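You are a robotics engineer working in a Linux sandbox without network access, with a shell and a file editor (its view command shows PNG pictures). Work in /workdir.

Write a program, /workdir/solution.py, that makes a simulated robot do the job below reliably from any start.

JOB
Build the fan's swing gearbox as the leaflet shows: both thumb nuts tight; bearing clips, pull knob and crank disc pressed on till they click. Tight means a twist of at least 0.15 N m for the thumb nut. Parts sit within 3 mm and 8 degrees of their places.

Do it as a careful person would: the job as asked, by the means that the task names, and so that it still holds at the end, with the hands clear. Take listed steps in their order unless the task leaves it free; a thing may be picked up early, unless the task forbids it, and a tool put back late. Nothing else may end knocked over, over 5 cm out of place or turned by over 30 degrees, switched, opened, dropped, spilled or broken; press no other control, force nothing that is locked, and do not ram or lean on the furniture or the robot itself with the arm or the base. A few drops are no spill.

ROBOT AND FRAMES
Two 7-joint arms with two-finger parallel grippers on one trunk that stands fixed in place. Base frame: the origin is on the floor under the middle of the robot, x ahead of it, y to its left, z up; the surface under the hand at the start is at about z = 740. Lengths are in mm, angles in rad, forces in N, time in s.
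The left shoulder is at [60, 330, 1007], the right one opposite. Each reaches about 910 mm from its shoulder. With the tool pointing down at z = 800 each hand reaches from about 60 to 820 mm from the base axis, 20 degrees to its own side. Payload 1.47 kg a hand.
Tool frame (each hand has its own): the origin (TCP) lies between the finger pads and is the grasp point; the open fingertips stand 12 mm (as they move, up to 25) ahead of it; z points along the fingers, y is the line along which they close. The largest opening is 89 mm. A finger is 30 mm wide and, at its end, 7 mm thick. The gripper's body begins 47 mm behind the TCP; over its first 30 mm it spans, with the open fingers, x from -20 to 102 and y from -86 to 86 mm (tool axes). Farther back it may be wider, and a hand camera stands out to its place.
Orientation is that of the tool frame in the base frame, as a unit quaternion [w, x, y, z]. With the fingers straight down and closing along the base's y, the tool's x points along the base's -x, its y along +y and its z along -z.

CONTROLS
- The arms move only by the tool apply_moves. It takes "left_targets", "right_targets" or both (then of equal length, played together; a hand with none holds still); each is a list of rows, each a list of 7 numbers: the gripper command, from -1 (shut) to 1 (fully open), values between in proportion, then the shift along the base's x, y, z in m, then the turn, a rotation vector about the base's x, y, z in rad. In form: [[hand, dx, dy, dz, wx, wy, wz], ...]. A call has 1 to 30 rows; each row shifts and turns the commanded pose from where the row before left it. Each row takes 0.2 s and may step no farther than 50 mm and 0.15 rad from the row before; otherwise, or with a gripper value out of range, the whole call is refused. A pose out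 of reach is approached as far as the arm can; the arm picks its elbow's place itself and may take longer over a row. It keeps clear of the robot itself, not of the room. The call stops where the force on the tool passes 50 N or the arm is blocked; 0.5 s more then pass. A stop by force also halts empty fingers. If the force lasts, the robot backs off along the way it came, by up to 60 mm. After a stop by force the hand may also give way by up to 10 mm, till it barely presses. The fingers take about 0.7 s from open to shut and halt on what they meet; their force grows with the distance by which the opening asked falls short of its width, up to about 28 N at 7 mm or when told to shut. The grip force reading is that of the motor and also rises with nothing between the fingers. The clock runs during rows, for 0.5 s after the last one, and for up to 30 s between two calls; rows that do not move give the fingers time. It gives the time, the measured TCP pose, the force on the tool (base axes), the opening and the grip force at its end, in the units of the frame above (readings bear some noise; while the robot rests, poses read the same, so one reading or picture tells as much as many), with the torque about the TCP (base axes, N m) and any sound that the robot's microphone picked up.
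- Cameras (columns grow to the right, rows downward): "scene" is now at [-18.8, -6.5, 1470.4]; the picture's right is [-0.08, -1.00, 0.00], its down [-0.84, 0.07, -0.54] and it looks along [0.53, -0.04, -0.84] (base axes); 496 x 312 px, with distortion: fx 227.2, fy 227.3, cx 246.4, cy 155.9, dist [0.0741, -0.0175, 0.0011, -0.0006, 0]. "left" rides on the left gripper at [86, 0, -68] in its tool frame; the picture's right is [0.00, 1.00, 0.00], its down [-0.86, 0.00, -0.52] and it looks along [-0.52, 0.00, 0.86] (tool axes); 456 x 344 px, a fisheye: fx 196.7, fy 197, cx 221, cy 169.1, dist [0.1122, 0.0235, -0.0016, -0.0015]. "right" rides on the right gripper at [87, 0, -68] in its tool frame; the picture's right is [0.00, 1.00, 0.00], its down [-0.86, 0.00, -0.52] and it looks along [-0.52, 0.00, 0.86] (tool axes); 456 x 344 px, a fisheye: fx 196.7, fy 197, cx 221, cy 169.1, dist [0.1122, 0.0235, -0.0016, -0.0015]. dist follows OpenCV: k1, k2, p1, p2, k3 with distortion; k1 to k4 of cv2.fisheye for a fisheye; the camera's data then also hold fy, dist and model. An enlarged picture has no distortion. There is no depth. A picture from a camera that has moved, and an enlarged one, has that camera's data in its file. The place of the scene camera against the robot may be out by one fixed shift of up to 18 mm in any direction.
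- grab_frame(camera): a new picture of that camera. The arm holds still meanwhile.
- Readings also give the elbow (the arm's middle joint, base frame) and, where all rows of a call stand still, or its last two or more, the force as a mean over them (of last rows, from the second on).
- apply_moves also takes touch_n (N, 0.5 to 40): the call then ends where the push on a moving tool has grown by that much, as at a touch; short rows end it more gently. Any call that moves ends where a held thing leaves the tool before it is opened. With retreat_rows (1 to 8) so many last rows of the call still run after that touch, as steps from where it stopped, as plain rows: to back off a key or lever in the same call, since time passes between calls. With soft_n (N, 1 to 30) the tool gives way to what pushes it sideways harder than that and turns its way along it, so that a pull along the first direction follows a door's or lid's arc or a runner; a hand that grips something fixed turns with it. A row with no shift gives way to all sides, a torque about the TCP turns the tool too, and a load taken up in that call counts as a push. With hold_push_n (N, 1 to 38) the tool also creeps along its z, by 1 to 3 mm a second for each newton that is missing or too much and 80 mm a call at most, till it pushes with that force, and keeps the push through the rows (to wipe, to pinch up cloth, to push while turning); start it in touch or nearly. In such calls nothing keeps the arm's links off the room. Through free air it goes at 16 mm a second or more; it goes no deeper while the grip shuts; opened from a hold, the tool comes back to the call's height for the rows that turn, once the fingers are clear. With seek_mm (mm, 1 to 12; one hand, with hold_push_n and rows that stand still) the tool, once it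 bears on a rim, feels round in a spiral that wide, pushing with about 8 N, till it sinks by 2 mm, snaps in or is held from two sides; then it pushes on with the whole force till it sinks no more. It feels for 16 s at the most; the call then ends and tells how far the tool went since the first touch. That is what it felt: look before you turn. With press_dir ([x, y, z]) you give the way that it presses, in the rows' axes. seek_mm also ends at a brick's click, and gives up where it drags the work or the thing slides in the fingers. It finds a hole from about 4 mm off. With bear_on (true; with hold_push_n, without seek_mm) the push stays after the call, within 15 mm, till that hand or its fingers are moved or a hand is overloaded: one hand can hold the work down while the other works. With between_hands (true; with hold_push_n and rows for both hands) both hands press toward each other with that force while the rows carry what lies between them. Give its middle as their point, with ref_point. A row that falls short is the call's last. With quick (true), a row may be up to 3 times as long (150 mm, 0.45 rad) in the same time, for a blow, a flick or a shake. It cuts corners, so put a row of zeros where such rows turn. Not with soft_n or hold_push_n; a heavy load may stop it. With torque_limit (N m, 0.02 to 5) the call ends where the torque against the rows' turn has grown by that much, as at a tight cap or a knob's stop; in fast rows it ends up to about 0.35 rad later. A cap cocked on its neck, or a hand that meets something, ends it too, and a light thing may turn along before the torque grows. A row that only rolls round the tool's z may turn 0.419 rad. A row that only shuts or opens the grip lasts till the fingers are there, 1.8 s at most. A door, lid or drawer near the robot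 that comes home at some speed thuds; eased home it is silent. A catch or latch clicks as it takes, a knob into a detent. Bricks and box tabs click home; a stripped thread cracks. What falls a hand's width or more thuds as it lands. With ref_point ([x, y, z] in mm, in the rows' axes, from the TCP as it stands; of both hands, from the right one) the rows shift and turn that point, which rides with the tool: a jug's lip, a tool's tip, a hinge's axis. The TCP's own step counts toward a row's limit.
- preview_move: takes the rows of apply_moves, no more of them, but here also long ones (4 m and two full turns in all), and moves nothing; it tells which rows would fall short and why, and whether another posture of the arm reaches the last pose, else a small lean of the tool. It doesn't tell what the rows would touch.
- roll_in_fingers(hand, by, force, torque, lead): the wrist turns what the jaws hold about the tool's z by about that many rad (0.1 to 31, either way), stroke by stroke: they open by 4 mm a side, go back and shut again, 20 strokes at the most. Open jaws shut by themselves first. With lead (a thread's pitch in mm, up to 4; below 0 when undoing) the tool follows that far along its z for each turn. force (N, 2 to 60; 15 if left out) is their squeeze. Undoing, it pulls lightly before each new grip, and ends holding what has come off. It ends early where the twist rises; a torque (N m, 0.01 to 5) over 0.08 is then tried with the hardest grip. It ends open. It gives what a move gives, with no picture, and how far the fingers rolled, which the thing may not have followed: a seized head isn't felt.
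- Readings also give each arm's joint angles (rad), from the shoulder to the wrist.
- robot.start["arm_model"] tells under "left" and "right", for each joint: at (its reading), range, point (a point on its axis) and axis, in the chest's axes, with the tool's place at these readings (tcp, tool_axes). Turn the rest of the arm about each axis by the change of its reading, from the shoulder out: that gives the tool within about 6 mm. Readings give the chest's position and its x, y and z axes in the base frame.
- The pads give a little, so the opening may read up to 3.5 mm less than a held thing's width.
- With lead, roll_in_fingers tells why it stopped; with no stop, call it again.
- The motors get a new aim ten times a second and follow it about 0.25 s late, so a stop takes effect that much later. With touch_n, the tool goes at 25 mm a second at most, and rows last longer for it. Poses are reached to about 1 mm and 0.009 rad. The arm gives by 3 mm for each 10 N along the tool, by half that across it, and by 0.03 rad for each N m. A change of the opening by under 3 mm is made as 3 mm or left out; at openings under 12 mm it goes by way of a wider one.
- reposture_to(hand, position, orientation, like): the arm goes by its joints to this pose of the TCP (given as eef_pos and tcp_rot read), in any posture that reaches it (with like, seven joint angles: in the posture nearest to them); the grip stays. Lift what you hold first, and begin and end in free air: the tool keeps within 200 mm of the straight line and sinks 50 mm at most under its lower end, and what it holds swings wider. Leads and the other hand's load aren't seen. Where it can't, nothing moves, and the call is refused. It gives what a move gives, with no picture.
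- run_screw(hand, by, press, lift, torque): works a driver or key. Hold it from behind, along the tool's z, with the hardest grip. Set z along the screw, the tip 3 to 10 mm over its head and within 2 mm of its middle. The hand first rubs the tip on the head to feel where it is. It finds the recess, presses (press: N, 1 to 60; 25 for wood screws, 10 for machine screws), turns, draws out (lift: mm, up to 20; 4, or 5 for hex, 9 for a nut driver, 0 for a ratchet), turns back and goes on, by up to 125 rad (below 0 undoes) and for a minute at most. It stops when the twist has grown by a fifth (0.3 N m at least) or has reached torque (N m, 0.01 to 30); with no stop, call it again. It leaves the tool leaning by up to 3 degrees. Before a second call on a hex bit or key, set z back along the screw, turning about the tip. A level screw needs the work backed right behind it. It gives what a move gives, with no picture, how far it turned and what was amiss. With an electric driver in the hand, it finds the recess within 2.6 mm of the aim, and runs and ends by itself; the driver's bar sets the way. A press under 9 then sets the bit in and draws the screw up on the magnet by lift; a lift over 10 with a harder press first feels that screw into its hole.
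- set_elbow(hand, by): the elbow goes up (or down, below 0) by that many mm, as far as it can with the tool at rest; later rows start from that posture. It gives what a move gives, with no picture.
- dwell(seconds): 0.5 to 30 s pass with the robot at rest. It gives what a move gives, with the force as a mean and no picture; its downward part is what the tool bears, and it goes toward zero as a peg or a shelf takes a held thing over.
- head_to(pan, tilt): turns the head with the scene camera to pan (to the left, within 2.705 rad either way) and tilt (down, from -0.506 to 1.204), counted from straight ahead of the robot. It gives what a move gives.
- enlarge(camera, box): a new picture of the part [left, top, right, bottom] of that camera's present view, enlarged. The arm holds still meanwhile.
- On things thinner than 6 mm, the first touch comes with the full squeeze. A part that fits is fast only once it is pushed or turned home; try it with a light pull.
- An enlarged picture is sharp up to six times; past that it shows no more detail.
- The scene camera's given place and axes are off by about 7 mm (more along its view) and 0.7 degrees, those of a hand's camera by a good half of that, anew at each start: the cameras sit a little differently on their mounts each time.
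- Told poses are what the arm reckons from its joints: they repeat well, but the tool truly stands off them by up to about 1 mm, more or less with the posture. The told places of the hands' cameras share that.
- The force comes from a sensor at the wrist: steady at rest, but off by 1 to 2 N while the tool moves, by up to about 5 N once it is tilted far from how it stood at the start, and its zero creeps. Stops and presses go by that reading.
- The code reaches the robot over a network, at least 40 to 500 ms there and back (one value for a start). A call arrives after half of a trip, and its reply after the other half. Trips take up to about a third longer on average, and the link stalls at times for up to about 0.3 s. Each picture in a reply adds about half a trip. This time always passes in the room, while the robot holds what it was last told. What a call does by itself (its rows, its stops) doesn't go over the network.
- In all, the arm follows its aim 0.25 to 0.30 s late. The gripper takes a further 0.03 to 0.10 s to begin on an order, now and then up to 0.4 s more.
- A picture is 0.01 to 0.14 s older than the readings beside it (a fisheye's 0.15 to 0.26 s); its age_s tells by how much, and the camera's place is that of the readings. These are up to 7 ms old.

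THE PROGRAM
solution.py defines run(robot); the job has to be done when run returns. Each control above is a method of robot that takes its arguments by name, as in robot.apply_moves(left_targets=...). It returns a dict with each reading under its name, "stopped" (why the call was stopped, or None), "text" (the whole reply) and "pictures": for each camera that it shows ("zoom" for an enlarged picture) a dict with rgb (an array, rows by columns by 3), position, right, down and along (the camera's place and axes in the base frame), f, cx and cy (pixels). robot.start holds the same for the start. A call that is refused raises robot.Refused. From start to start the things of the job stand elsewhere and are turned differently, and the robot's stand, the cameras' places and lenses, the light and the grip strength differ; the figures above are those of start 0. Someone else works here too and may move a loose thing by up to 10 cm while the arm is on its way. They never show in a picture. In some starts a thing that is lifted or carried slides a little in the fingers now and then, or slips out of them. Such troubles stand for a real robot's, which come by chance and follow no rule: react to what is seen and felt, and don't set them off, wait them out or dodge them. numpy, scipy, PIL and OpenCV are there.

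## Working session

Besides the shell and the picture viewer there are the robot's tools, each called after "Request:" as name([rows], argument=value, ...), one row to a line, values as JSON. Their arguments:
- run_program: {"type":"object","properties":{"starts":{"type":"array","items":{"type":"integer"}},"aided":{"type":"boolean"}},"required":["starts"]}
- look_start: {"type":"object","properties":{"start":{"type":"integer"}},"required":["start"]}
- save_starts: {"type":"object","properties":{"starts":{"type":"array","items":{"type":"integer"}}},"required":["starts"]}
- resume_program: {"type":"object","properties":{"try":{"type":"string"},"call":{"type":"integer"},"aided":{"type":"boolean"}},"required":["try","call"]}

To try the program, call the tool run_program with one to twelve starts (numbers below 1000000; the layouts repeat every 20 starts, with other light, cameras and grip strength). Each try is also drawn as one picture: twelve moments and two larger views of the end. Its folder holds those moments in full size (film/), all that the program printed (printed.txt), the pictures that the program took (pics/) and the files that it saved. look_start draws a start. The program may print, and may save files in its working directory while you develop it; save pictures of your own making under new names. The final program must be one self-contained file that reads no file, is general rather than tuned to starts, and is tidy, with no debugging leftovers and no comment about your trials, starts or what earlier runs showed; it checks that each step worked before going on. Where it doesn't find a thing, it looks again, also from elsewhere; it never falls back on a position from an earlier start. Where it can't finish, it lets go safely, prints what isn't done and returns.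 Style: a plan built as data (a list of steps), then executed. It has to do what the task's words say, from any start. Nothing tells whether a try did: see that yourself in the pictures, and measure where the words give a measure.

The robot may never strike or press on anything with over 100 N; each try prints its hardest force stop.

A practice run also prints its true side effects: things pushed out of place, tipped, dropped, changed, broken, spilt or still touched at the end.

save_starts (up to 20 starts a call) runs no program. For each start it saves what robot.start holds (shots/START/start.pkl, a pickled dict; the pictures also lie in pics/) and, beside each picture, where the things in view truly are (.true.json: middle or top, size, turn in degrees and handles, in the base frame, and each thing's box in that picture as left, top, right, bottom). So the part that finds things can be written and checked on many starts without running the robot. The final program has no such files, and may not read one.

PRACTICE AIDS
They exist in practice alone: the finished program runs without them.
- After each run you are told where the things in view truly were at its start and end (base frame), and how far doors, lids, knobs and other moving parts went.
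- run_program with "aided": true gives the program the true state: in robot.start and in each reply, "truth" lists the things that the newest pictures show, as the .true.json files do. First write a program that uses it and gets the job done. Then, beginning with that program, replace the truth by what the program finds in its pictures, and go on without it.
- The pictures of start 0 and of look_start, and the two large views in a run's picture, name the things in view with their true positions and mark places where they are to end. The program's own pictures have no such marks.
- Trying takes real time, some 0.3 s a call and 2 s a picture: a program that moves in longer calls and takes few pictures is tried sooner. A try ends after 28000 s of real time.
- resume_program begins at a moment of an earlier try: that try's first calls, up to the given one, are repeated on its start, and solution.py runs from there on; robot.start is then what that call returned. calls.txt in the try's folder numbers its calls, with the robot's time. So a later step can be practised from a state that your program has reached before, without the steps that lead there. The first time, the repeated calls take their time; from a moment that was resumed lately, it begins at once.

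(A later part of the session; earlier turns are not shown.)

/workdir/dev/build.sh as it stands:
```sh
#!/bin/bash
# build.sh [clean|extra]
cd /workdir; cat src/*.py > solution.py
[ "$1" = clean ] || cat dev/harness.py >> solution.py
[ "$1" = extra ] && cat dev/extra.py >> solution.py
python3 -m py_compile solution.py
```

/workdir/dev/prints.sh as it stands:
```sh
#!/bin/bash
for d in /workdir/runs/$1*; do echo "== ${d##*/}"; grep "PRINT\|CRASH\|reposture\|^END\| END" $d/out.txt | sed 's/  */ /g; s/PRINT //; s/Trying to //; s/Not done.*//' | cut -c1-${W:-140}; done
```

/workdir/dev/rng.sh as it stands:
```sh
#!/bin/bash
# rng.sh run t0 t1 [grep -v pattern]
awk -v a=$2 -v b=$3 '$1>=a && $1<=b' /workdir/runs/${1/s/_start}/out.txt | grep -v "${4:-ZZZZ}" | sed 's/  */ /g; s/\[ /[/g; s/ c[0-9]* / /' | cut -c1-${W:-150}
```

```bash
cd /workdir; cat src/j_fit.py src/y_plan.py src/z_run.py dev/harness.py dev/extra.py
```

```text
# ---------------------------------------------------------------- fitting the parts

@dataclass(eq=False)
class Seat:
    """Where a part belongs in the case's frame.

    Counted up from there, the part meets its counterpart at mouth, is surely in it below catch, and stays at proud
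    until it is pressed or screwed home; the fingers may have to let go of it drop above that. It goes in from play
    off, along the case and across it (0: from anywhere); on a firm counterpart it may be rubbed round rub times as
    far. It counts as seated within the tolerance.
    """
    kind: Kind
    place: tuple
    mouth: float
    catch: float
    proud: float = 0.0
    drop: float = 0.0
    yaw: float = 0.0
    play: tuple = (1.6, 1.6)
    rub: float = 0.0
    tolerance: float = 2.5

    def pose(self, height):
        return shift(np.array(self.place) + Z * height) @ turn(Z * self.yaw)


class Fitter(Scout):
    """Carries out the steps of the job."""

    def __init__(self, robot):
        super().__init__(robot)
        self.failed_picks = []
        self.unchecked = None

    def fit(self, seat):
        """Puts a part in its seat, by way of a free spot on the board if it has to be turned over first."""
        bench = self.bench
        for _ in range(6):
            if self.hand.load:
                self.insert(seat)
            if self.unchecked is seat:
                self.measure(seat)
            if seat in bench.fitted:
                return
            thing = self.find(seat.kind)
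            if self.sits(thing, seat):
                bench.forget(thing)
                bench.record(seat, thing)
                return
            grasp = choose_grasp(bench, self.hands, thing, self.seat_goals(seat), self.failed_picks)
            detour = Grasp()
            if grasp.cost > 7:
                detour = choose_grasp(bench, self.hands, thing, resting_goals(bench, seat.kind, thing.middle),
                                      self.failed_picks, grasp.cost - 4 * bool(grasp.hand))
            if detour.hand:
                self.pick(thing, detour)
                self.set_down()
            elif grasp.hand:
                self.pick(thing, grasp)
            else:
                bench.forget(thing)
                self.last_place = thing.middle
                raise Setback(f"there is no way to grip the {seat.kind.name}")
        raise Setback(f"the {seat.kind.name} does not come to lie so that it can be fitted")

    def seated(self, seat, height=0.0):
        """A seat's part as it would be at a height over its place."""
        return Thing(seat.kind, self.bench.gearbox.pose @ seat.pose(height))

    def seat_goals(self, seat):
        poses = seat.kind.equivalents(self.seated(seat, seat.proud + seat.drop).pose)
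        return poses, np.zeros(len(poses))

    def sits(self, thing, seat):
        """Whether a part is in a seat, pressed or screwed home or not."""
        home = self.seated(seat)
        miss = thing.middle - home.middle
        return (norm(miss[:2]) < seat.tolerance and -2 < miss[2] < seat.proud + 2
                and seat.kind.misfit(thing.pose, home.pose) < max(6 * DEG, 2 / seat.kind.shape.reach))

    def pick(self, thing, grasp):
        hand = grasp.hand
        self.use(hand)
        hand.open_to(grasp.opening)
        thing.pose = grasp.part
        tool = thing.pose @ grasp.hold
        self.failed_picks.append(tool)
        self.spot(thing, thing.middle, tool)
        way_out = unit(Z - tool[:3, 1] * tool[2, 1])
        tips = carry(tool, finger_shape(grasp.opening).points)[:, 2].min()
        over = shift(way_out * (thing.points[:, 2].max() + 4 - tips))
        self.lower_to(over @ thing.pose @ grasp.hold)
        self.glance(thing)
        tool = thing.pose @ grasp.hold
        if hand.feel_to(tool):
            if gap_between(hand.pose, tool) > 2:
                raise Setback(f"the fingers met something on their way to the {thing.kind.name}")
            hand.follow([shift(Z * 1.2) @ hand.aim])
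        hand.open_to(max(grasp.width - 7, 0))
        if not -3.5 < hand.opening - grasp.width < 1.5:
            hand.open_to(grasp.opening)
            raise Setback(f"the fingers did not shut on the {thing.kind.name}")
        hand.load = Thing(thing.kind, inverse(grasp.hold))
        hand.load = hand.load.moved(shift((carry(inverse(hand.pose), thing.middle) - hand.load.middle) * [1, 0, 1]))
        self.bench.forget(thing)
        hand.follow(line(hand.aim, shift(way_out * 15) @ hand.aim, 4))
        self.rise()
        self.check_load()
        self.failed_picks.pop()

    def lower_to(self, tool):
        """Goes over a pose and comes down to it by feel."""
        self.travel(self.raised(tool))
        if gap_between(self.hand.aim, tool) > 0.1 and self.hand.feel_to(tool, stride=5):
            raise Setback("something is in the way of the hand")

    def check_load(self):
        """Measures how the part lies in the fingers, where it may have slid."""
        hand = self.hand
        held = hand.load.moved(hand.pose)
        view = hand.look(held.middle, 2 * held.kind.shape.reach + 25, self.bench.near(held.middle, 45))
        seen = in_fingers(held, view, hand.pose @ shift(Z * (tip_reach(hand.opening) - 5)))
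        hand.load = seen.moved(inverse(hand.pose))

    def release(self):
        hand = self.hand
        self.last_place = hand.load.moved(hand.pose).middle
        hand.load = None
        hand.open_to(hand.opening + RELEASE_GAP)
        hand.follow(line(hand.aim, shift(Z * 10) @ hand.aim, 5))
        self.rise()

    def set_down(self):
        """Puts the held part on a free spot of the board, upright if it can, and looks how it has come to lie."""
        hand, kind = self.hand, self.hand.load.kind
        goal = choose_goal(self.bench, hand, resting_goals(self.bench, kind, hand.pose[:3, 3]))
        self.last_place = goal[:3, 3]
        self.lower_to(shift(Z * 14) @ goal @ inverse(hand.load.pose))
        self.check_load()
        hand.feel_to(shift(-Z * 3) @ goal @ inverse(hand.load.pose), touch=2, stride=2)
        if hand.load.moved(hand.pose).lowest > BOARD_Z + 5.5:
            raise Setback(f"something lies where the {kind.name} was to be put down")
        self.release()
        self.inspect(self.last_place, kind)

    def insert(self, seat):
        """Brings the held part over its seat and lowers it by feel, trying round about if it meets the rim."""
        hand, gearbox = self.hand, self.bench.gearbox
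        goal = choose_goal(self.bench, hand, self.seat_goals(seat))
        home = shift(-Z * (seat.proud + seat.drop)) @ inverse(gearbox.pose) @ goal

        def tool(height):
            return gearbox.pose @ shift(Z * height) @ home @ inverse(hand.load.pose)

        def height():
            return hand.pose[2, 3] - tool(0)[2, 3]
        self.spot(gearbox, carry(gearbox.pose, seat.place), tool(0))
        self.travel(self.raised(tool(seat.mouth + 5)))
        self.check_load()
        self.lower_to(tool(seat.mouth + 5))
        self.glance(gearbox)
        self.check_load()
        lowest = seat.proud + seat.drop
        nudges = np.unique(grid((4, 4, 0), 1) * [*seat.play, 0], axis=0) @ gearbox.pose[:3, :3].T
        for nudge in map(shift, sorted(nudges, key=lambda way: norm(way) + 0.3 * abs(way @ hand.pose[:3, 1]))[:13]):
            clear = shift(Z * max(seat.mouth + 3.5 - height(), 0)) @ hand.aim
            hand.follow([clear] + line(clear, nudge @ tool(seat.mouth + 2.5), 5) + [nudge @ tool(seat.mouth + 2.5)])
            hand.feel_to(nudge @ tool(lowest - 2.5), stride=2.5)
            if seat.rub and height() > max(seat.mouth - 3, seat.catch):
                self.rub(seat)
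                hand.feel_to(shift(Z * (lowest - 2.5 - height())) @ hand.aim, stride=2.5)
            for _ in range(4):
                if lowest + 1.5 < height() < seat.mouth - 3:
                    eased = shift(hand.force * [0.15, 0.15, 0]) @ hand.aim
                    hand.follow([shift(Z) @ eased] * 2)
                    hand.feel_to(shift(Z * (lowest - 1.5 - height())) @ eased, touch=5, stride=2.5)
            if height() < seat.catch:
                self.bench.record(seat, self.seated(seat, seat.proud))
                self.unchecked = seat
                return self.release()
        raise Setback(f"the {seat.kind.name} does not go into its seat")

    def rub(self, seat):
        """Moves the load round on the rim that it has met, bearing down lightly."""
        hand = self.hand
        angles = np.linspace(0.3, 4 * np.pi, 44)
        ways = np.c_[np.cos(angles), np.sin(angles), 0 * angles] * ramp(angles, -2, 7)[:, None] * [*seat.play, 0]
        ways = seat.rub * ways @ self.bench.gearbox.pose[:3, :3].T
        pressed = shift(-Z * 1.5) @ hand.aim
        hand.follow([pressed] + [shift(way) @ pressed for way in ways] + [pressed])

    def measure(self, seat):
        """Looks whether a part is in its seat, and records how it sits there."""
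        bench = self.bench
        self.unchecked = seat
        self.last_place = self.seated(seat).middle
        views = self.views_of(self.last_place, 190 if seat.kind is COVER else 110, (150, 180), ([50, 120],))
        guesses = []
        for part in (None, self.seated(seat)):
            bench.record(seat, part)
            guesses.append(track(bench.gearbox, views, 6, (1, 1, 0.1, 0, 0, 0.03)))
        gearbox = max(guesses, key=lambda guess: evidence(guess, views)[0])
        if not borne_out(gearbox, views, 0.75):
            raise Setback("the gearbox is not where it was")
        bench.gearbox.pose = gearbox.pose
        bench.record(seat, None)
        self.unchecked = None
        for view in views:
            view.screens.append(bench.gearbox)
        fits = [refine(self.seated(seat, height), views, [0.5, 0.5, 1, 0.03, 0.03, 0.05], 2)
                for height in np.arange(0, seat.proud + 1, 2)]
        seen = max(fits, key=lambda fit: evidence(fit, views)[0])
        self.debug_measure = (seen, views)
        edges, colour, _ = evidence(seen, views)
        if not self.sits(seen, seat) or edges < 0.3 or (colour < 0.3 and seat.kind.colour not in ("grey", "white", "black")):
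            raise Setback(f"the {seat.kind.name} is not in its seat")
        bench.record(seat, seen)

    def height_in(self, seat):
        """How far a fitted part was last seen to be over its final place."""
        return self.bench.fitted[seat].pose[2, 3] - seat.place[2]

    def reach_over(self, seat, tips, opening):
        """Brings the fingertips, pointing down, to a height over a seat."""
        bench, balls = self.bench, hand_balls(opening)
        hold = shift(Z * (tips + tip_reach(opening))) @ attitude(0)
        targets = bench.gearbox.pose @ seat.pose(0) @ SPINS, np.zeros(len(SPINS))
        rated = [(*rate_holds(bench, hand, targets, hold[None], np.array([1.0 * (hand is not self.hand)]), balls, COST_LIMIT, 0), hand)
                 for hand in self.hands]
        cost, poses, hand = min(rated, key=lambda choice: choice[0][0])
        if cost[0] > COST_LIMIT:
            raise Setback(f"no hand gets at the {seat.kind.name}")
        local = inverse(bench.gearbox.pose) @ poses[0] @ hold
        self.use(hand)
        hand.open_to(opening)
        self.spot(bench.gearbox, carry(bench.gearbox.pose, seat.place), bench.gearbox.pose @ local)
        self.travel(self.raised(bench.gearbox.pose @ local))
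        self.glance(bench.gearbox)
        self.lower_to(bench.gearbox.pose @ local)

    def clicked(self):
        return any("snap" in sound for sound in self.sounds)

    def press(self, seat, face, opening=0.0):
        """Presses a part home with the fingertips on its face, harder and harder till it clicks."""
        self.fit(seat)
        if not self.clicked():
            self.reach_over(seat, face + seat.proud + 4, opening)
            hand = self.hand
            at_rest = hand.force
            if hand.feel_to(shift(-Z * 8) @ hand.aim, stride=2):
                touching = hand.aim
                for wanted in (10, 17, 24, 30, 36, 40, 42, 42):
                    hand.follow([shift((hand.force - at_rest - Z * wanted) * [0.15, 0.15, 0.3]) @ hand.aim] * 3)
                    if self.clicked() or hand.pose[2, 3] < touching[2, 3] - 5:
                        break
                hand.follow(line(hand.aim, touching, 6) + [shift(Z * 4) @ touching])
            self.rise()
        if not self.clicked():
            self.measure(seat)
            raise Setback(f"the {seat.kind.name} did not click")
        self.bench.record(seat, self.seated(seat))
        self.sounds.clear()

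    def screw_down(self, seat):
        """Spins a nut down its stud, to a little short of the cover."""
        self.fit(seat)
        height = self.height_in(seat)
        if height > 2.7:
            self.reach_over(seat, height + 3, 31)
            for _ in range(2):
                if self.hand.spin(np.pi * min(height - 0.8, 5.6) / NUT_PITCH, NUT_PITCH):
                    break
            self.rise()
            self.measure(seat)
        if self.height_in(seat) > 2.7:
            raise Setback(f"the {seat.kind.name} is not down yet")

    def tighten(self, seat):
        """Turns a nut on, slowly lest the case turn along, till it bears more than the twist that counts as tight."""
        self.screw_down(seat)
        self.reach_over(seat, 4, 31)
        tight = any(self.hand.wring(TIGHT + margin) for margin in [0.035] * 8 + [0.015] * 3)
        self.rise()
        self.measure(seat)
        if not tight:
            raise Setback(f"the {seat.kind.name} is not tight yet")

    def recover(self):
        """After a setback: gets the hand free, looks at what has changed, and puts down a badly held part."""
        hand, gearbox = self.hand, self.bench.gearbox
        before = gearbox.pose
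        if hand.slipped:
            self.last_place, hand.slipped = carry(hand.pose, hand.slipped.middle), None
        self.rise()
        if self.last_place is not None:
            self.review(self.last_place)
        if gap_between(before, gearbox.pose) < 3:
            self.bench.record(self.unchecked, None)
            self.unchecked = None
            if hand.load:
                self.set_down()

    def stand_clear(self):
        """Puts down whatever is still held, and parks the working hand."""
        for _ in range(3):
            try:
                if self.hand.load:
                    self.rise()
                    self.set_down()
                return self.travel(self.hand.parking)
            except (Setback, self.robot.Refused) as setback:
                print(f"Trying to stand clear: {setback}.")


# ---------------------------------------------------------------- the job

WORM_SEAT = Seat(WORM, (WORM_X, 0, 13.6), mouth=8.2, catch=6.9, drop=5.5, rub=1.2)
CLIP_SEATS = [Seat(CLIP, (WORM_X, y, 14.25), mouth=4.5, catch=2.9, proud=1, yaw=90 * DEG,
                   play=(0.5, 0), rub=4, tolerance=1.4) for y in (BEARING_Y, -BEARING_Y)]
AXLE_SEATS = [Seat(kind, (x, 0, 2), mouth=7.7, catch=2.2, rub=1.2)
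              for kind, x in ((BRASS_AXLE, IDLER_X), (STEEL_AXLE, CLUTCH_X), (STEEL_AXLE, CRANK_X))]
WHEEL_SEAT = Seat(WHEEL, (CLUTCH_X, 0, 9.67), mouth=46.3, catch=40, drop=4)
DOUBLE_GEAR_SEAT = Seat(DOUBLE_GEAR, (IDLER_X, 0, 9.67), mouth=26.3, catch=20)
SPACER_SEAT = Seat(SPACER, (CRANK_X, 0, 9.67), mouth=46.3, catch=40)
RED_GEAR_SEAT = Seat(RED_GEAR, (CRANK_X, 0, 26.5), mouth=29.5, catch=23)
SLEEVE_SEAT = Seat(SLEEVE, (CLUTCH_X, 0, 26.67), mouth=29.3, catch=23)
COVER_SEAT = Seat(COVER, (0, 0, 14), mouth=19.3, catch=13, rub=1.2)
NUT_SEATS = [Seat(NUT, (x, 0, 40.7), mouth=12.3, catch=9.4, proud=6.5, rub=1.2) for x in (-STUD_X, STUD_X)]
KNOB_SEAT = Seat(KNOB, (CLUTCH_X, 0, 41), mouth=15, catch=9, proud=1, rub=1.2)
CRANK_SEAT = Seat(CRANK, (CRANK_X, 0, 41), mouth=15, catch=9, proud=1, rub=1.2)


@dataclass
class Step:
    words: str
    action: callable
    arguments: tuple


PLAN = [
    Step("lay the worm in its bearings", Fitter.fit, (WORM_SEAT,)),
    Step("put on the first bearing clip", Fitter.fit, (CLIP_SEATS[0],)),
    Step("press the first bearing clip home", Fitter.press, (CLIP_SEATS[0], 11.8)),
    Step("put on the second bearing clip", Fitter.fit, (CLIP_SEATS[1],)),
    Step("press the second bearing clip home", Fitter.press, (CLIP_SEATS[1], 11.8)),
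    Step("put in the brass axle", Fitter.fit, (AXLE_SEATS[0],)),
    Step("put in the first steel axle", Fitter.fit, (AXLE_SEATS[1],)),
    Step("put in the second steel axle", Fitter.fit, (AXLE_SEATS[2],)),
    Step("put on the worm wheel", Fitter.fit, (WHEEL_SEAT,)),
    Step("put on the double gear", Fitter.fit, (DOUBLE_GEAR_SEAT,)),
    Step("put on the spacer", Fitter.fit, (SPACER_SEAT,)),
    Step("put on the red gear", Fitter.fit, (RED_GEAR_SEAT,)),
    Step("put on the clutch sleeve", Fitter.fit, (SLEEVE_SEAT,)),
    Step("put on the cover", Fitter.fit, (COVER_SEAT,)),
    Step("put on the first thumb nut", Fitter.fit, (NUT_SEATS[0],)),
    Step("tighten the first thumb nut", Fitter.tighten, (NUT_SEATS[0],)),
    Step("put on the second thumb nut", Fitter.fit, (NUT_SEATS[1],)),
    Step("tighten the second thumb nut", Fitter.tighten, (NUT_SEATS[1],)),
    Step("put on the pull knob", Fitter.fit, (KNOB_SEAT,)),
    Step("press the pull knob home", Fitter.press, (KNOB_SEAT, 28.9)),
    Step("put on the crank disc", Fitter.fit, (CRANK_SEAT,)),
    Step("press the crank disc home", Fitter.press, (CRANK_SEAT, 9.8, 13)),
]


def carry_out(fitter, step, attempts=5):
    for attempt in range(attempts):
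        try:
            if attempt:
                fitter.recover()
            step.action(fitter, *step.arguments)
            return
        except (Setback, fitter.robot.Refused) as setback:
            print(f"Trying to {step.words}: {setback}.")
    raise CannotFinish(f"{attempts} attempts to {step.words} failed")


def run(robot):
    fitter = Fitter(robot)
    to_do = list(PLAN)
    try:
        fitter.get_ready()
        while to_do:
            carry_out(fitter, to_do[0])
            to_do.pop(0)
    except (CannotFinish, Setback, robot.Refused) as trouble:
        print(f"Stopped: {trouble}. Not done: {'; '.join(step.words for step in to_do)}.")
    fitter.stand_clear()


# ================================================================ development logging
import pickle,time,traceback,builtins,sys
OUT=open('out.txt','w'); LOG=[]; TRUTH={}; T0=time.time(); CLOCK=[0,0]
np.set_printoptions(precision=2,suppress=True,linewidth=200)
def say(*a): builtins.print('%4.0f c%d v%d'%(CLOCK[0],CLOCK[1],len(LOG)-1),*[round(float(x),2) if isinstance(x,(float,np.floating)) else x for x in a],file=OUT,flush=True)
def print(*a): say('PRINT',*a)
class Spy:
    def __init__(s,r): s._r=r; s.start=r.start; s.Refused=r.Refused; s.last=None
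    def __getattr__(s,n):
        def f(**k):
            if n in ('set_elbow','reposture_to'):
                h=[h for h in CREW.hands if h.side==k['hand']][0]; say(n,h.side,'aim',pd(h.aim),'is',pd(h.pose),h.joints,'q7 %.2f'%posture(h.side,h.aim)[1])
            if time.time()-T0>LIMIT: raise RuntimeError('dev time limit')
            r=getattr(s._r,n)(**k); s.last=r; CLOCK[0]=r.get('time_s',CLOCK[0]); CLOCK[1]+=1
            for row in r['text'].splitlines():
                if row.startswith('heard'): say('HEARD',row)
            if r.get('stopped') and 'changed by as much' not in r['stopped']: say('STOPPED',n,r['stopped'][:150])
            if 'torque_limit' in k: say('TWIST',[(r[h+'_ft_torque'],r[h+'_ft_force'],r[h+'_opening'],r[h+'_gripper_force']) for h in ('left','right') if h+'_targets' in k],'before',CREW.hand.torque)
            if 'seek_mm' in k: say('SEEK',[x[:260] for x in r['text'].splitlines() if not x.startswith(('left','right','chest','head ','time'))][:3])
            if n=='roll_in_fingers': say('ROLL',k,[x for x in r['text'].splitlines() if not x.startswith(('left','right','chest','head ','time'))][:4],r[k['hand']+'_ft_torque'],r[k['hand']+'_eef_pos'],[x for x in r if 'roll' in x])
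            return r
        return f
_look=Camera.look
def look(self,pose,point,size,screens=()):
    v=_look(self,pose,point,size,screens); r=self.robot.last; p=dict(r['pictures']['zoom']); p['rgb']=cv2.imencode('.jpg',p['rgb'][...,::-1],[1,96,cv2.IMWRITE_JPEG_SAMPLING_FACTOR,cv2.IMWRITE_JPEG_SAMPLING_FACTOR_444])[1]
    f=sys._getframe(1); tag=[]
    while f and len(tag)<2:
        if f.f_code.co_name not in ('look','views_of','w','wide_view'): tag.append(f.f_code.co_name)
        f=f.f_back
    v.index=len(LOG); v.truth=r.get('truth') or []; h=[h for h in CREW.hands if h.side==self.name]
    LOG.append(dict(tag=tag[0],pic=p,hand=self.name,correction=self.correction,gains=self.gains,screens=[(t.kind.name,t.pose) for t in screens],truth=v.truth,P=np.array(point),size=size,fits=[],
        pose=h[0].pose if h else None,opening=h[0].opening if h else 0,load=(h[0].load.kind.name,h[0].load.pose) if h and h[0].load else None,fitted=[(t.kind.name,t.pose) for t in CREW.bench.fitted.values()] if CREW.bench else []))
    return v
Camera.look=look
def err(t,views):
    n='gear case' if t.kind.name=='gearbox' else t.kind.name; m=carry(t.pose,CASE.shape.middle) if n=='gear case' else t.middle
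    T=[u for v in views for u in v.truth if n in u['name']]
    return np.round(min((m-u['centre'] for u in T),key=norm),1) if T else '?'
def desc(t,views):
    for v in views: LOG[v.index]['fits'].append((t.kind.name,t.pose))
    return '%s at %s lean %.0f yaw %.1f err %s ev %s'%(t.kind.name,np.round(t.middle,1),t.kind.lean(t.pose)/DEG,heading(t.pose[:3,1])/DEG-90,err(t,views),np.array(evidence(t,views)))
def hook(owner,name,after):
    f=owner[name] if isinstance(owner,dict) else getattr(owner,name)
    def w(*a,**k):
        t=time.time(); r=f(*a,**k); after(r,time.time()-t,*a); return r
    if isinstance(owner,dict): owner[name]=w
    else: setattr(owner,name,w)
G=globals()
hook(G,'locate',lambda r,t,*a: r[1] and say('  locate',desc(r[1],a[1]),'merit %.1f'%r[0],'OK' if borne_out(r[1],a[1]) else 'no','%.1fs'%t))
hook(G,'track',lambda r,t,*a: say('  track',LOG[-1]['tag'],desc(r,a[1]),'moved',r.middle-a[0].middle))
hook(G,'level_fit',lambda r,t,*a: say('  level_fit',desc(r,[a[1]]),'%.1fs'%t))
hook(G,'loose_fit',lambda r,t,*a: say('  loose_fit',desc(r,[a[1]]),'%.1fs'%t))
hook(G,'hand_eye',lambda r,t,*a: say('hand_eye',r[0][:3,3],rotvec(r[0])*1e3,r[1][:3,3],r[2]))
hook(Scout,'survey',lambda r,t,s: say('SURVEY missing',[k.name for k in s.missing()],'board',s.bench.board.pose[:3,3],heading(s.bench.board.pose[:3,0])/DEG,'leaflet',s.bench.leaflet.pose[:3,3],heading(s.bench.leaflet.pose[:3,0])/DEG,'%.0fs'%t))
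_init=Scout.__init__
def init(s,*a): 
    global CREW; CREW=s; _init(s,*a)
Scout.__init__=init
def pd(p): return '%s yaw %.0f tilt %.0f'%(np.round(p[:3,3],1),yaw_of(p)/DEG,tilt_of(p)/DEG)
def gd(g):
    if not g.hand: return 'none'
    return '%.2f %s w%.0f o%.0f pitch %.0f tip %s tool %s'%(g.cost,g.hand.side,g.width,g.opening,tilt_of(g.hold)/DEG,carry(g.hold,Z*tip_reach(g.width)).round(1),pd(g.part@g.hold))
def incase(h):
    if not CREW.bench: return ''
    p=inverse(CREW.bench.gearbox.pose)@h.pose@(h.load.pose if h.load else shift(Z*tip_reach(h.opening)))
    return ('part %s low %.1f'%(np.round(Thing(h.load.kind,p).middle,1),Thing(h.load.kind,p).lowest)) if h.load else 'tips %s'%np.round(p[:3,3],1)
def rel(a,b,frame): return '%s pitch %.1f'%(np.round((b.middle-a.middle)@frame[:3,:3],1),rotvec(b.pose@inverse(a.pose))@frame[:3,1]/DEG)
hook(G,'choose_grasp',lambda r,t,*a: say(' grasp',a[2].kind.name,gd(r),'%.1fs'%t))
hook(G,'choose_goal',lambda r,t,*a: say(' goal',pd(r@inverse(a[1].load.pose)),'lean %.0f'%(a[1].load.kind.lean(r)/DEG),'%.1fs'%t))
hook(Hand,'feel_to',lambda r,t,h,goal,*a: say('  feel','TOUCH' if r else 'free',incase(h),'miss',np.round(h.pose[:3,3]-goal[:3,3],1),'F',h.force))
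hook(Hand,'open_to',lambda r,t,h,o: abs(h.opening-o)>1 and say('  opening',h.opening,'asked',o,'N',h.robot.last.get(h.side+'_gripper_force')))
def _cl(seen,t,held,view,pads):
    LOG[view.index]['fits'].append((seen.kind.name,seen.pose))
    say('  load',rel(held,seen,pads),np.array(evidence(seen,[view])),'err',err(seen,[view]))
hook(G,'in_fingers',_cl)
_sits=Fitter.sits
def sits(s,thing,seat):
    r=_sits(s,thing,seat)
    if getattr(s,'debug_measure',[0])[0] is thing:
        v=s.debug_measure[1]; home=Thing(seat.kind,s.bench.gearbox.pose@seat.pose(0)); desc(thing,v)
        say(' MEASURE',seat.kind.name,r,'miss',np.round((thing.middle-home.middle)@s.bench.gearbox.pose[:3,:3],1),'ang %.1f'%(seat.kind.misfit(thing.pose,home.pose)/DEG),'ev',np.array(evidence(thing,v)),'err',err(thing,v))
    return r
Fitter.sits=sits
_co=carry_out
def carry_out(f,step): say('STEP',step.words,'real %.0f cpu %.0f'%(time.time()-T0,time.process_time())); _co(f,step)
_follow=Hand.follow
def follow(h,path,**k):
    r=_follow(h,path,**k)
    if not k and norm(h.force)>7: say('  force',h.force,incase(h))
    return r
Hand.follow=follow
hook(Hand,'wring',lambda r,t,h,tw: say('  WRING',r,tw,h.joints[6],incase(h)))
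hook(Fitter,'rub',lambda r,t,s,seat: say('  RUBBED',incase(s.hand),s.hand.force))
import os,re
LIMIT=9000
say('cwd',os.getcwd())
def setup(robot): pass
_run=run
def run(robot):
    try: setup(robot); _run(Spy(robot))
    except Exception: say('CRASH',traceback.format_exc()); builtins.print('CRASH')
    finally:
        say('END real %.0f cpu %.0f'%(time.time()-T0,time.process_time())); pickle.dump(LOG,open('log.pkl','wb'))
def variant(robot): return int(re.findall(r'start(\d+)',os.getcwd())[-1])
def setup(robot):
    n=variant(robot); say('VARIANT',n)
    PLAN[:]=PLAN[6:8]+PLAN[13:]
```

```bash
cd /workdir; dev/build.sh extra; ls runs | tail -3; tail -5 solution.py
```

```text
029_start175
029_start178
029_start179
        say('END real %.0f cpu %.0f'%(time.time()-T0,time.process_time())); pickle.dump(LOG,open('log.pkl','wb'))
def variant(robot): return int(re.findall(r'start(\d+)',os.getcwd())[-1])
def setup(robot):
    n=variant(robot); say('VARIANT',n)
    PLAN[:]=PLAN[6:8]+PLAN[13:]
```

Request:
run_program(starts=[180,181,183,184], aided=true)

```text
start 180: the program ran to its end; ended at 1248 s after 535 calls; force stops 0; side effects: none; picture: runs/030_start180/film.png
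truly, at the start (base frame, mm): steel worm middle [498.0, 210.0, 753.0], turned -137.0 degrees; long steel axle middle [562.0, 209.0, 775.0], turned -90.0 degrees; long steel axle middle [562.0, 165.0, 775.0], turned -90.0 degrees; white worm wheel middle [298.0, -33.0, 756.0], turned 173.0 degrees; yellow double gear middle [418.0, 13.0, 760.0], turned 26.0 degrees; gear spacer middle [418.0, 80.0, 756.0], turned -167.0 degrees; large red gear middle [352.0, -195.0, 757.0], turned -90.0 degrees; clutch sleeve middle [271.0, 23.0, 749.0], turned -90.0 degrees; gear cover middle [464.0, -275.0, 761.0], turned -8.0 degrees; bearing clip middle [412.0, -119.0, 752.0], turned -126.0 degrees; bearing clip middle [513.0, 323.0, 752.0], turned -143.0 degrees; thumb nut middle [640.0, -142.0, 746.0], turned -89.0 degrees; thumb nut middle [552.0, -36.0, 754.0], turned 124.0 degrees; pull knob middle [324.0, -102.0, 758.0], turned -137.0 degrees; crank disc middle [571.0, -134.0, 757.0], turned -93.0 degrees; blue work board middle [452.0, -50.0, 750.0], turned -90.0 degrees
truly, at the end (base frame, mm): steel worm middle [498.0, 210.0, 753.0], turned -137.0 degrees; long steel axle middle [393.0, -103.0, 777.0], turned 101.0 degrees; white worm wheel middle [298.0, -33.0, 756.0], turned 173.0 degrees; yellow double gear middle [364.0, 37.0, 760.0], turned 12.0 degrees; gear spacer middle [418.0, 80.0, 756.0], turned -167.0 degrees; large red gear middle [352.0, -195.0, 757.0], turned -90.0 degrees; clutch sleeve middle [271.0, 24.0, 749.0], turned -93.0 degrees; gear cover middle [410.0, -123.0, 776.0], turned 131.0 degrees; bearing clip middle [374.0, -140.0, 752.0], turned -139.0 degrees; bearing clip middle [513.0, 323.0, 752.0], turned -143.0 degrees; thumb nut middle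 [640.0, -142.0, 746.0], turned -89.0 degrees; thumb nut middle [363.0, -68.0, 796.0], turned -36.0 degrees; pull knob middle [325.0, -103.0, 758.0], turned -48.0 degrees; crank disc middle [571.0, -134.0, 757.0], turned -93.0 degrees; white plug middle [543.0, 525.0, 746.0], turned 90.0 degrees; red plug middle [543.0, 483.0, 746.0], turned 90.0 degrees

start 181: the program ran to its end; ended at 979 s after 419 calls; force stops 0; side effects: none; picture: runs/030_start181/film.png
truly, at the start (base frame, mm): steel worm middle [446.0, 81.0, 753.0], turned -109.0 degrees; long steel axle middle [612.0, 309.0, 775.0], turned -90.0 degrees; long steel axle middle [612.0, 265.0, 775.0], turned -90.0 degrees; white worm wheel middle [632.0, 32.0, 756.0], turned 45.0 degrees; yellow double gear middle [692.0, 166.0, 752.0], turned -18.0 degrees; gear spacer middle [432.0, 423.0, 756.0], turned -83.0 degrees; large red gear middle [402.0, -95.0, 757.0], turned -90.0 degrees; clutch sleeve middle [313.0, 16.0, 747.0], turned -85.0 degrees; gear cover middle [587.0, -175.0, 761.0], turned -90.0 degrees; bearing clip middle [668.0, 309.0, 752.0], turned 151.0 degrees; bearing clip middle [352.0, 201.0, 752.0], turned -146.0 degrees; thumb nut middle [644.0, -146.0, 754.0], turned 168.0 degrees; thumb nut middle [320.0, -289.0, 750.0], turned 69.0 degrees; pull knob middle [456.0, -211.0, 758.0], turned -102.0 degrees; crank disc middle [514.0, -98.0, 757.0], turned 89.0 degrees; blue work board middle [502.0, 50.0, 750.0], turned -90.0 degrees
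truly, at the end (base frame, mm): steel worm middle [446.0, 81.0, 753.0], turned -109.0 degrees; long steel axle middle [526.0, -252.0, 777.0], turned 13.0 degrees; long steel axle middle [525.0, -303.0, 777.0], turned 110.0 degrees; white worm wheel middle [632.0, 32.0, 756.0], turned 45.0 degrees; yellow double gear middle [692.0, 166.0, 752.0], turned -18.0 degrees; gear spacer middle [432.0, 423.0, 756.0], turned -83.0 degrees; large red gear middle [402.0, -95.0, 757.0], turned -90.0 degrees; clutch sleeve middle [313.0, 16.0, 747.0], turned -85.0 degrees; gear cover middle [525.0, -277.0, 776.0], turned -91.0 degrees; bearing clip middle [668.0, 309.0, 752.0], turned 151.0 degrees; bearing clip middle [352.0, 201.0, 752.0], turned -146.0 degrees; thumb nut middle [527.0, -207.0, 796.0], turned -103.0 degrees; thumb nut middle [319.0, -289.0, 750.0], turned 69.0 degrees; pull knob middle [450.0, -213.0, 757.0], turned -165.0 degrees; crank disc middle [479.0, -193.0, 757.0], turned 12.0 degrees; purple plug middle [593.0, 541.0, 746.0], turned 90.0 degrees

start 183: the program ran to its end; ended at 1198 s after 489 calls; force stops 0; side effects: none; picture: runs/030_start183/film.png
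truly, at the start (base frame, mm): steel worm middle [468.0, 38.0, 753.0], turned -139.0 degrees; long steel axle middle [662.0, 259.0, 775.0], turned -90.0 degrees; long steel axle middle [662.0, 215.0, 775.0], turned -90.0 degrees; white worm wheel middle [715.0, 29.0, 756.0], turned 140.0 degrees; yellow double gear middle [514.0, -100.0, 760.0], turned 36.0 degrees; gear spacer middle [614.0, 375.0, 756.0], turned -88.0 degrees; large red gear middle [452.0, -145.0, 757.0], turned -90.0 degrees; clutch sleeve middle [683.0, -36.0, 752.0], turned -146.0 degrees; gear cover middle [609.0, -305.0, 761.0], turned -98.0 degrees; bearing clip middle [414.0, 244.0, 752.0], turned 16.0 degrees; bearing clip middle [554.0, 338.0, 752.0], turned 74.0 degrees; thumb nut middle [515.0, -373.0, 754.0], turned 131.0 degrees; thumb nut middle [390.0, -326.0, 754.0], turned -156.0 degrees; pull knob middle [518.0, -42.0, 758.0], turned 75.0 degrees; crank disc middle [403.0, -103.0, 757.0], turned 3.0 degrees; blue work board middle [552.0, 0.0, 750.0], turned -90.0 degrees
truly, at the end (base frame, mm): steel worm middle [467.0, 23.0, 753.0], turned -139.0 degrees; long steel axle middle [362.0, -277.0, 777.0], turned 130.0 degrees; long steel axle middle [406.0, -251.0, 777.0], turned 87.0 degrees; white worm wheel middle [713.0, 14.0, 756.0], turned 140.0 degrees; yellow double gear middle [512.0, -116.0, 760.0], turned 36.0 degrees; gear spacer middle [611.0, 360.0, 756.0], turned -87.0 degrees; large red gear middle [422.0, -159.0, 752.0], turned -90.0 degrees; gear cover middle [385.0, -263.0, 776.0], turned -150.0 degrees; bearing clip middle [412.0, 228.0, 752.0], turned 16.0 degrees; bearing clip middle [552.0, 323.0, 752.0], turned 74.0 degrees; thumb nut middle [513.0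, -389.0, 754.0], turned 131.0 degrees; thumb nut middle [323.0, -300.0, 796.0], turned -13.0 degrees; pull knob middle [517.0, -58.0, 758.0], turned -15.0 degrees; crank disc middle [401.0, -119.0, 757.0], turned 3.0 degrees; white plug middle [643.0, 575.0, 746.0], turned 90.0 degrees; red plug middle [643.0, 533.0, 746.0], turned 90.0 degrees

start 184: the program ran to its end; ended at 1010 s after 480 calls; force stops 0; side effects: none; picture: runs/030_start184/film.png
truly, at the start (base frame, mm): steel worm middle [660.0, 331.0, 753.0], turned 58.0 degrees; long steel axle middle [612.0, 259.0, 775.0], turned -90.0 degrees; long steel axle middle [612.0, 215.0, 775.0], turned -90.0 degrees; white worm wheel middle [312.0, 233.0, 752.0], turned -6.0 degrees; yellow double gear middle [428.0, -32.0, 760.0], turned -84.0 degrees; gear spacer middle [367.0, 328.0, 756.0], turned 147.0 degrees; large red gear middle [402.0, -145.0, 757.0], turned -90.0 degrees; clutch sleeve middle [671.0, -125.0, 752.0], turned -87.0 degrees; gear cover middle [561.0, -321.0, 761.0], turned 84.0 degrees; bearing clip middle [592.0, 325.0, 752.0], turned 148.0 degrees; bearing clip middle [362.0, 147.0, 752.0], turned -85.0 degrees; thumb nut middle [609.0, -12.0, 754.0], turned -139.0 degrees; thumb nut middle [338.0, -124.0, 754.0], turned 28.0 degrees; pull knob middle [673.0, -84.0, 758.0], turned -57.0 degrees; crank disc middle [486.0, -334.0, 757.0], turned -155.0 degrees; gear case middle [537.0, 0.0, 774.0], turned -90.0 degrees
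truly, at the end (base frame, mm): steel worm middle [660.0, 331.0, 753.0], turned 58.0 degrees; long steel axle middle [390.0, -48.0, 777.0], turned -14.0 degrees; long steel axle middle [439.0, -58.0, 777.0], turned -131.0 degrees; white worm wheel middle [312.0, 233.0, 752.0], turned -6.0 degrees; yellow double gear middle [384.0, -93.0, 760.0], turned -57.0 degrees; gear spacer middle [367.0, 328.0, 756.0], turned 147.0 degrees; large red gear middle [402.0, -145.0, 757.0], turned -90.0 degrees; clutch sleeve middle [671.0, -125.0, 752.0], turned -87.0 degrees; gear cover middle [415.0, -53.0, 776.0], turned -12.0 degrees; bearing clip middle [592.0, 325.0, 752.0], turned 148.0 degrees; bearing clip middle [362.0, 147.0, 752.0], turned -85.0 degrees; thumb nut middle [345.0, -39.0, 795.0], turned 56.0 degrees; thumb nut middle [338.0, -124.0, 754.0], turned 28.0 degrees; pull knob middle [675.0, -83.0, 758.0], turned 32.0 degrees; crank disc middle [486.0, -334.0, 757.0], turned -155.0 degrees; white plug middle [593.0, 575.0, 746.0], turned 90.0 degrees
```

```bash
cd /workdir; dev/prints.sh 030; grep -h -E "WRING|TWIST|ROLL|STOPPED|MEASURE thumb|CRASH" runs/030_start181/out.txt | cut -c1-420 | head -60
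```

```text
== 030_start180
 838 c343 v103 tighten the first thumb nut: row 1 steps farther than a row can; nothing moved.
 850 c353 v103 reposture_to left aim [ 380. 280. 1060.] yaw -149 tilt -0 is [ 207.3 -311.9 821.9] yaw -149 tilt -0 [ 1.2 0.81 0.22 1.29 -0.1
 866 c362 v103 tighten the first thumb nut: the left hand does not get to its goal.
 942 c398 v109 tighten the first thumb nut: row 1 steps farther than a row can; nothing moved.
 954 c407 v109 reposture_to left aim [ 380. 280. 1060.] yaw -127 tilt -0 is [ 136.3 -231.7 870.2] yaw -127 tilt 0 [1.42 0.42 0.01 1.77 0. 0.
 970 c416 v109 tighten the first thumb nut: the left hand does not get to its goal.
1235 c529 v115 tighten the first thumb nut: the thumb nut is not tight yet.
1235 c529 v115 Stopped: 5 attempts to tighten the first thumb nut failed. 
1248 c533 v115 END real 1245 cpu 122
== 030_start181
 773 c334 v103 tighten the first thumb nut: row 1 steps farther than a row can; nothing moved.
 824 c353 v110 tighten the first thumb nut: the gearbox is not where it was.
 873 c374 v117 tighten the first thumb nut: the gearbox is not where it was.
 922 c395 v124 tighten the first thumb nut: the gearbox is not where it was.
 969 c414 v131 tighten the first thumb nut: the gearbox is not where it was.
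 969 c414 v131 Stopped: 5 attempts to tighten the first thumb nut failed. 
 979 c418 v131 END real 1153 cpu 224
== 030_start183
 592 c270 v90 put on the first thumb nut: the thumb nut is not where it was.
 834 c339 v108 tighten the first thumb nut: row 1 steps farther than a row can; nothing moved.
 904 c367 v114 tighten the first thumb nut: row 1 steps farther than a row can; nothing moved.
 923 c380 v114 reposture_to right aim [ 380. -280. 1060.] yaw 169 tilt -0 is [ -25.7 -372.1 1060.2] yaw 169 tilt -0 [-2.13 -1.41 -0.15 2.58 
1055 c427 v128 tighten the first thumb nut: row 1 steps farther than a row can; nothing moved.
1075 c443 v128 reposture_to right aim [ 380. -280. 1060.] yaw 157 tilt -0 is [-394.6 -194.1 877.6] yaw 157 tilt 0 [-1.26 -2.02 -0.95 2.04 -1
1136 c463 v135 tighten the first thumb nut: the gearbox is not where it was.
1186 c482 v142 tighten the first thumb nut: the gearbox is not where it was.
1186 c482 v142 Stopped: 5 attempts to tighten the first thumb nut failed. 
1198 c486 v142 END real 1328 cpu 189
== 030_start184
 803 c355 v103 tighten the first thumb nut: row 1 steps farther than a row can; nothing moved.
 815 c368 v103 reposture_to left aim [ 380. 280. 1060.] yaw -148 tilt -0 is [ 285.5 -327.5 856.4] yaw -148 tilt -0 [ 1.24 0.93 -0. 0.97 0. 1
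 832 c377 v103 tighten the first thumb nut: the left hand does not get to its goal.
 884 c406 v107 tighten the first thumb nut: row 1 steps farther than a row can; nothing moved.
 897 c415 v107 reposture_to left aim [ 380. 280. 1060.] yaw -121 tilt -0 is [ 378.9 280.3 1059.9] yaw -121 tilt -0 [ 1.78 -1.27 -0.81 2.17 -
 912 c424 v107 tighten the first thumb nut: the left hand does not get to its goal.
 924 c437 v107 reposture_to left aim [ 380. 280. 1060.] yaw 171 tilt -0 is [ -13.7 -214.2 900.2] yaw 171 tilt 0 [ 1.51 0.33 0.22 1.82 -0.09 
 998 c472 v113 tighten the first thumb nut: row 1 steps farther than a row can; nothing moved.
 998 c472 v113 Stopped: 5 attempts to tighten the first thumb nut failed. 
1010 c477 v113 END real 1139 cpu 144
 604 c305 v97  MEASURE thumb nut True miss [-0.5 -0.   6.5] ang 2.1 ev [  0.74   0.81 299.25] err [-1.   0.7  0.7]
 678 c315 v99 ROLL {'hand': 'right', 'by': 17.59291886010284, 'force': 20, 'lead': 1.0} ['fingers rolled: 17.593', 'strokes: 7'] [-0.01, 0.02, 0.0] [534.8, 121.0, 822.4] ['fingers rolled']
 738 c316 v99 ROLL {'hand': 'right', 'by': 17.59291886010284, 'force': 20, 'lead': 1.0} ['fingers rolled: 17.593', 'strokes: 7'] [-0.02, 0.03, -0.01] [533.5, 121.2, 820.7] ['fingers rolled']
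 745 c321 v101  MEASURE thumb nut True miss [0.3 0.1 1.1] ang 0.6 ev [  0.73   0.85 298.84] err [-1.  -0.4  0.4]
 772 c333 v103 TWIST [([0.04, 0.08, -0.01], [0.6, -0.3, 0.3], 0.0, 22.4)] before [ 0.05  0.   -0.01]
```

```bash
cd /workdir; dev/rng.sh 030s181 735 830 | cut -c1-330; echo; dev/rng.sh 030s184 760 840 | cut -c1-330; sed -n 320,340p runs/030_start181/calls.txt | cut -c1-300
```

```text
 738 v99 ROLL {'hand': 'right', 'by': 17.59291886010284, 'force': 20, 'lead': 1.0} ['fingers rolled: 17.593', 'strokes: 7'] [-0.02, 0.03, -0.01] [533.
 745 v101 track measure gearbox at [533.7 49.6 776.1] lean 0 yaw -89.3 err [-1.3 -0.4 0.7] ev [0.71 0.88 753.65] moved [-1.41 -0.7 0.14]
 745 v101 track measure gearbox at [533.6 50.6 776.2] lean 0 yaw -89.4 err [-1.4 -0.2 0.7] ev [0.75 0.77 922.33] moved [-1.44 -0.52 0.2 ]
 745 v101 MEASURE thumb nut True miss [0.3 0.1 1.1] ang 0.6 ev [0.73 0.85 298.84] err [-1. -0.4 0.4]
 755 v102 track glance gearbox at [534.2 50.6 776. ] lean 0 yaw -89.1 err [-0.7 -0.1 0.5] ev [0.67 0.85 1005.12] moved [0.6 0.12 0.01]
 758 v103 track glance gearbox at [534. 50.9 775.9] lean 0 yaw -89.1 err [-0.9 0.3 0.5] ev [0.63 0.83 998.27] moved [-0.18 0.37 -0.02]
 761 v103 feel free tips [-70.9 -0.4 44.8] miss [-0.2 -0. 0.1] F [0.4 0.1 0.1]
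 772 v103 TWIST [([0.04, 0.08, -0.01], [0.6, -0.3, 0.3], 0.0, 22.4)] before [0.05 0. -0.01]
 773 v103 PRINT Trying to tighten the first thumb nut: row 1 steps farther than a row can; nothing moved.
 782 v104 track review gearbox at [530.7 58.7 775.9] lean 0 yaw -88.1 err ? ev [0.02 0. 1903.16] moved [-3.33 7.78 0. ]
 785 v105 level_fit gearbox at [644. 98.7 775.9] lean 0 yaw -115.1 err ? ev [0.12 0.09 913.25] 3.6s
 792 v106 level_fit gearbox at [628. 256.4 775.9] lean 0 yaw -91.5 err ? ev [0.22 0.26 1677.26] 3.8s
 799 v107 level_fit gearbox at [627.5 -32.6 775.9] lean 0 yaw -93.1 err ? ev [0.06 0.05 1956.87] 3.6s
 805 v108 level_fit gearbox at [703.9 164.5 775.9] lean 0 yaw -90.2 err ? ev [0.19 0.26 1727.56] 3.9s
 812 v109 level_fit gearbox at [344. -45.4 775.9] lean 0 yaw -81.1 err ? ev [0.07 -0.01 1553.31] 4.2s
 812 v109 track find_gearbox bearing clip at [351.5 200.2 752.3] lean 90 yaw -56.3 err [-0.5 -0.8 0.3] ev [0.5 0. 11.88] moved [-0.31 -0.56 0. ]
 812 v109 track find_gearbox short brass axle at [610.3 220.9 765. ] lean 0 yaw -43.4 err [-1.7 -0.1 -0. ] ev [0.5 0.6 78.66] moved [-1.38 -0.15 0. ]
 812 v109 track find_gearbox steel worm at [444.1 82. 752.9] lean 0 yaw 66.8 err [-1.9 1. -0.1] ev [0.34 0.59 186.73] moved [-1.57 1.21 0. ]
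 824 v110 track glance gearbox at [528.9 51.1 776. ] lean 0 yaw -88.3 err ? ev [0.02 0. 1012.3 ] moved [-5.13 0.16 0. ]
 824 v110 PRINT Trying to tighten the first thumb nut: the gearbox is not where it was.

 762 v102 track glance gearbox at [535.9 1.2 776. ] lean 0 yaw -89.7 err [-0.1 0.4 0.6] ev [0.71 0.95 993.71] moved [-0.21 -0.17 0.06]
 765 v103 track glance gearbox at [535.8 1.3 776.1] lean 0 yaw -89.6 err [-0.2 0.5 0.6] ev [0.69 0.87 987.22] moved [-0.11 0.12 0.01]
 768 v103 feel free tips [-70.7 0.4 44.5] miss [0.3 -0.2 -0.2] F [-0.7 -0.2 -0.8]
 792 v103 set_elbow left aim [215. -495.4 817.3] yaw -164 tilt -0 is [293.9 -355.7 817.4] yaw -147 tilt -0 [1.22 1.3 0.13 0.41 -0.12 1.42 1.85] q7 -2.
 794 v103 set_elbow left aim [215. -495.4 817.3] yaw -164 tilt -0 is [292.7 -356.4 817. ] yaw -147 tilt -0 [1.22 1.32 0.12 0.38 -0.12 1.44 1.85] q7 -2
 796 v103 set_elbow left aim [215. -495.4 817.3] yaw -164 tilt -0 is [292. -357.1 817.4] yaw -147 tilt -0 [1.22 1.32 0.12 0.38 -0.12 1.43 1.84] q7 -2.
 798 v103 set_elbow left aim [215. -495.4 817.3] yaw -164 tilt -0 is [290.6 -357.7 817.2] yaw -147 tilt -0 [1.22 1.31 0.12 0.39 -0.12 1.43 1.85] q7 -2
 802 v103 TWIST [([0.04, -0.11, 0.0], [-0.8, -0.3, -1.2], 0.0, 22.4)] before [0.03 -0.11 0.01]
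 803 v103 PRINT Trying to tighten the first thumb nut: row 1 steps farther than a row can; nothing moved.
 804 v103 set_elbow left aim [-320.1 -331.7 840.9] yaw 130 tilt -0 is [287.2 -356.7 840.6] yaw -147 tilt -0 [1.23 1.26 0.08 0.42 -0.08 1.45 1.83] q7 -
 807 v103 set_elbow left aim [-320.1 -331.7 840.9] yaw 130 tilt -0 is [282.2 -358.8 840.4] yaw -148 tilt -0 [1.24 1.26 0.08 0.41 -0.08 1.45 1.83] q7 -
 810 v103 set_elbow left aim [-320.1 -331.7 840.9] yaw 130 tilt -0 is [282.1 -358.8 840.4] yaw -148 tilt -0 [1.24 1.25 0.08 0.43 -0.07 1.44 1.83] q7 -
 812 v103 set_elbow left aim [-320.1 -331.7 840.9] yaw 130 tilt -0 is [282.1 -358.8 840.4] yaw -148 tilt -0 [1.24 1.25 0.08 0.43 -0.07 1.44 1.83] q7 -
 815 v103 reposture_to left aim [380. 280. 1060.] yaw -148 tilt -0 is [285.5 -327.5 856.4] yaw -148 tilt -0 [1.24 0.93 -0. 0.97 0. 1.22 1.79] q7 0.72
 824 v103 set_elbow left aim [-320.1 -331.7 840.9] yaw 130 tilt -0 is [-36.3 -58.9 919.6] yaw -171 tilt -0 [2.04 -0.17 -0.22 2.37 -0.04 0.95 2. ] q7 -
 827 v103 set_elbow left aim [-320.1 -331.7 840.9] yaw 130 tilt -0 is [-50.5 -72.3 915.8] yaw -174 tilt 0 [2.98 -0.24 -1.1 2.31 -0.26 0.97 2.15] q7 -2
 829 v103 set_elbow left aim [-320.1 -331.7 840.9] yaw 130 tilt -0 is [-50.5 -72.3 915.8] yaw -174 tilt 0 [2.98 -0.24 -1.1 2.31 -0.26 0.97 2.15] q7 -2
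 831 v103 set_elbow left aim [-320.1 -331.7 840.9] yaw 130 tilt -0 is [-50.5 -72.3 915.8] yaw -174 tilt 0 [2.98 -0.24 -1.1 2.31 -0.26 0.97 2.15] q7 -2
 832 v103 PRINT Trying to tighten the first thumb nut: the left hand does not get to its goal.
 840 v104 track review gearbox at [535.1 -5.1 776.1] lean 0 yaw -89.7 err ? ev [0.09 0.01 1672.49] moved [-0.68 -6.36 0. ]
320 744.8 s apply_moves
321 744.8 s enlarge
322 746.6 s apply_moves
323 753.4 s apply_moves
324 754.4 s apply_moves
325 755.4 s apply_moves
326 755.5 s enlarge
327 758.2 s apply_moves
328 758.3 s enlarge
329 759.8 s apply_moves
330 761.4 s apply_moves
331 763.6 s apply_moves
332 765.3 s apply_moves
333 772.0 s apply_moves
334 773.2 s apply_moves
335 774.6 s apply_moves
336 779.8 s apply_moves
337 780.8 s apply_moves
338 781.8 s apply_moves
339 781.9 s enlarge
340 784.8 s apply_moves
```

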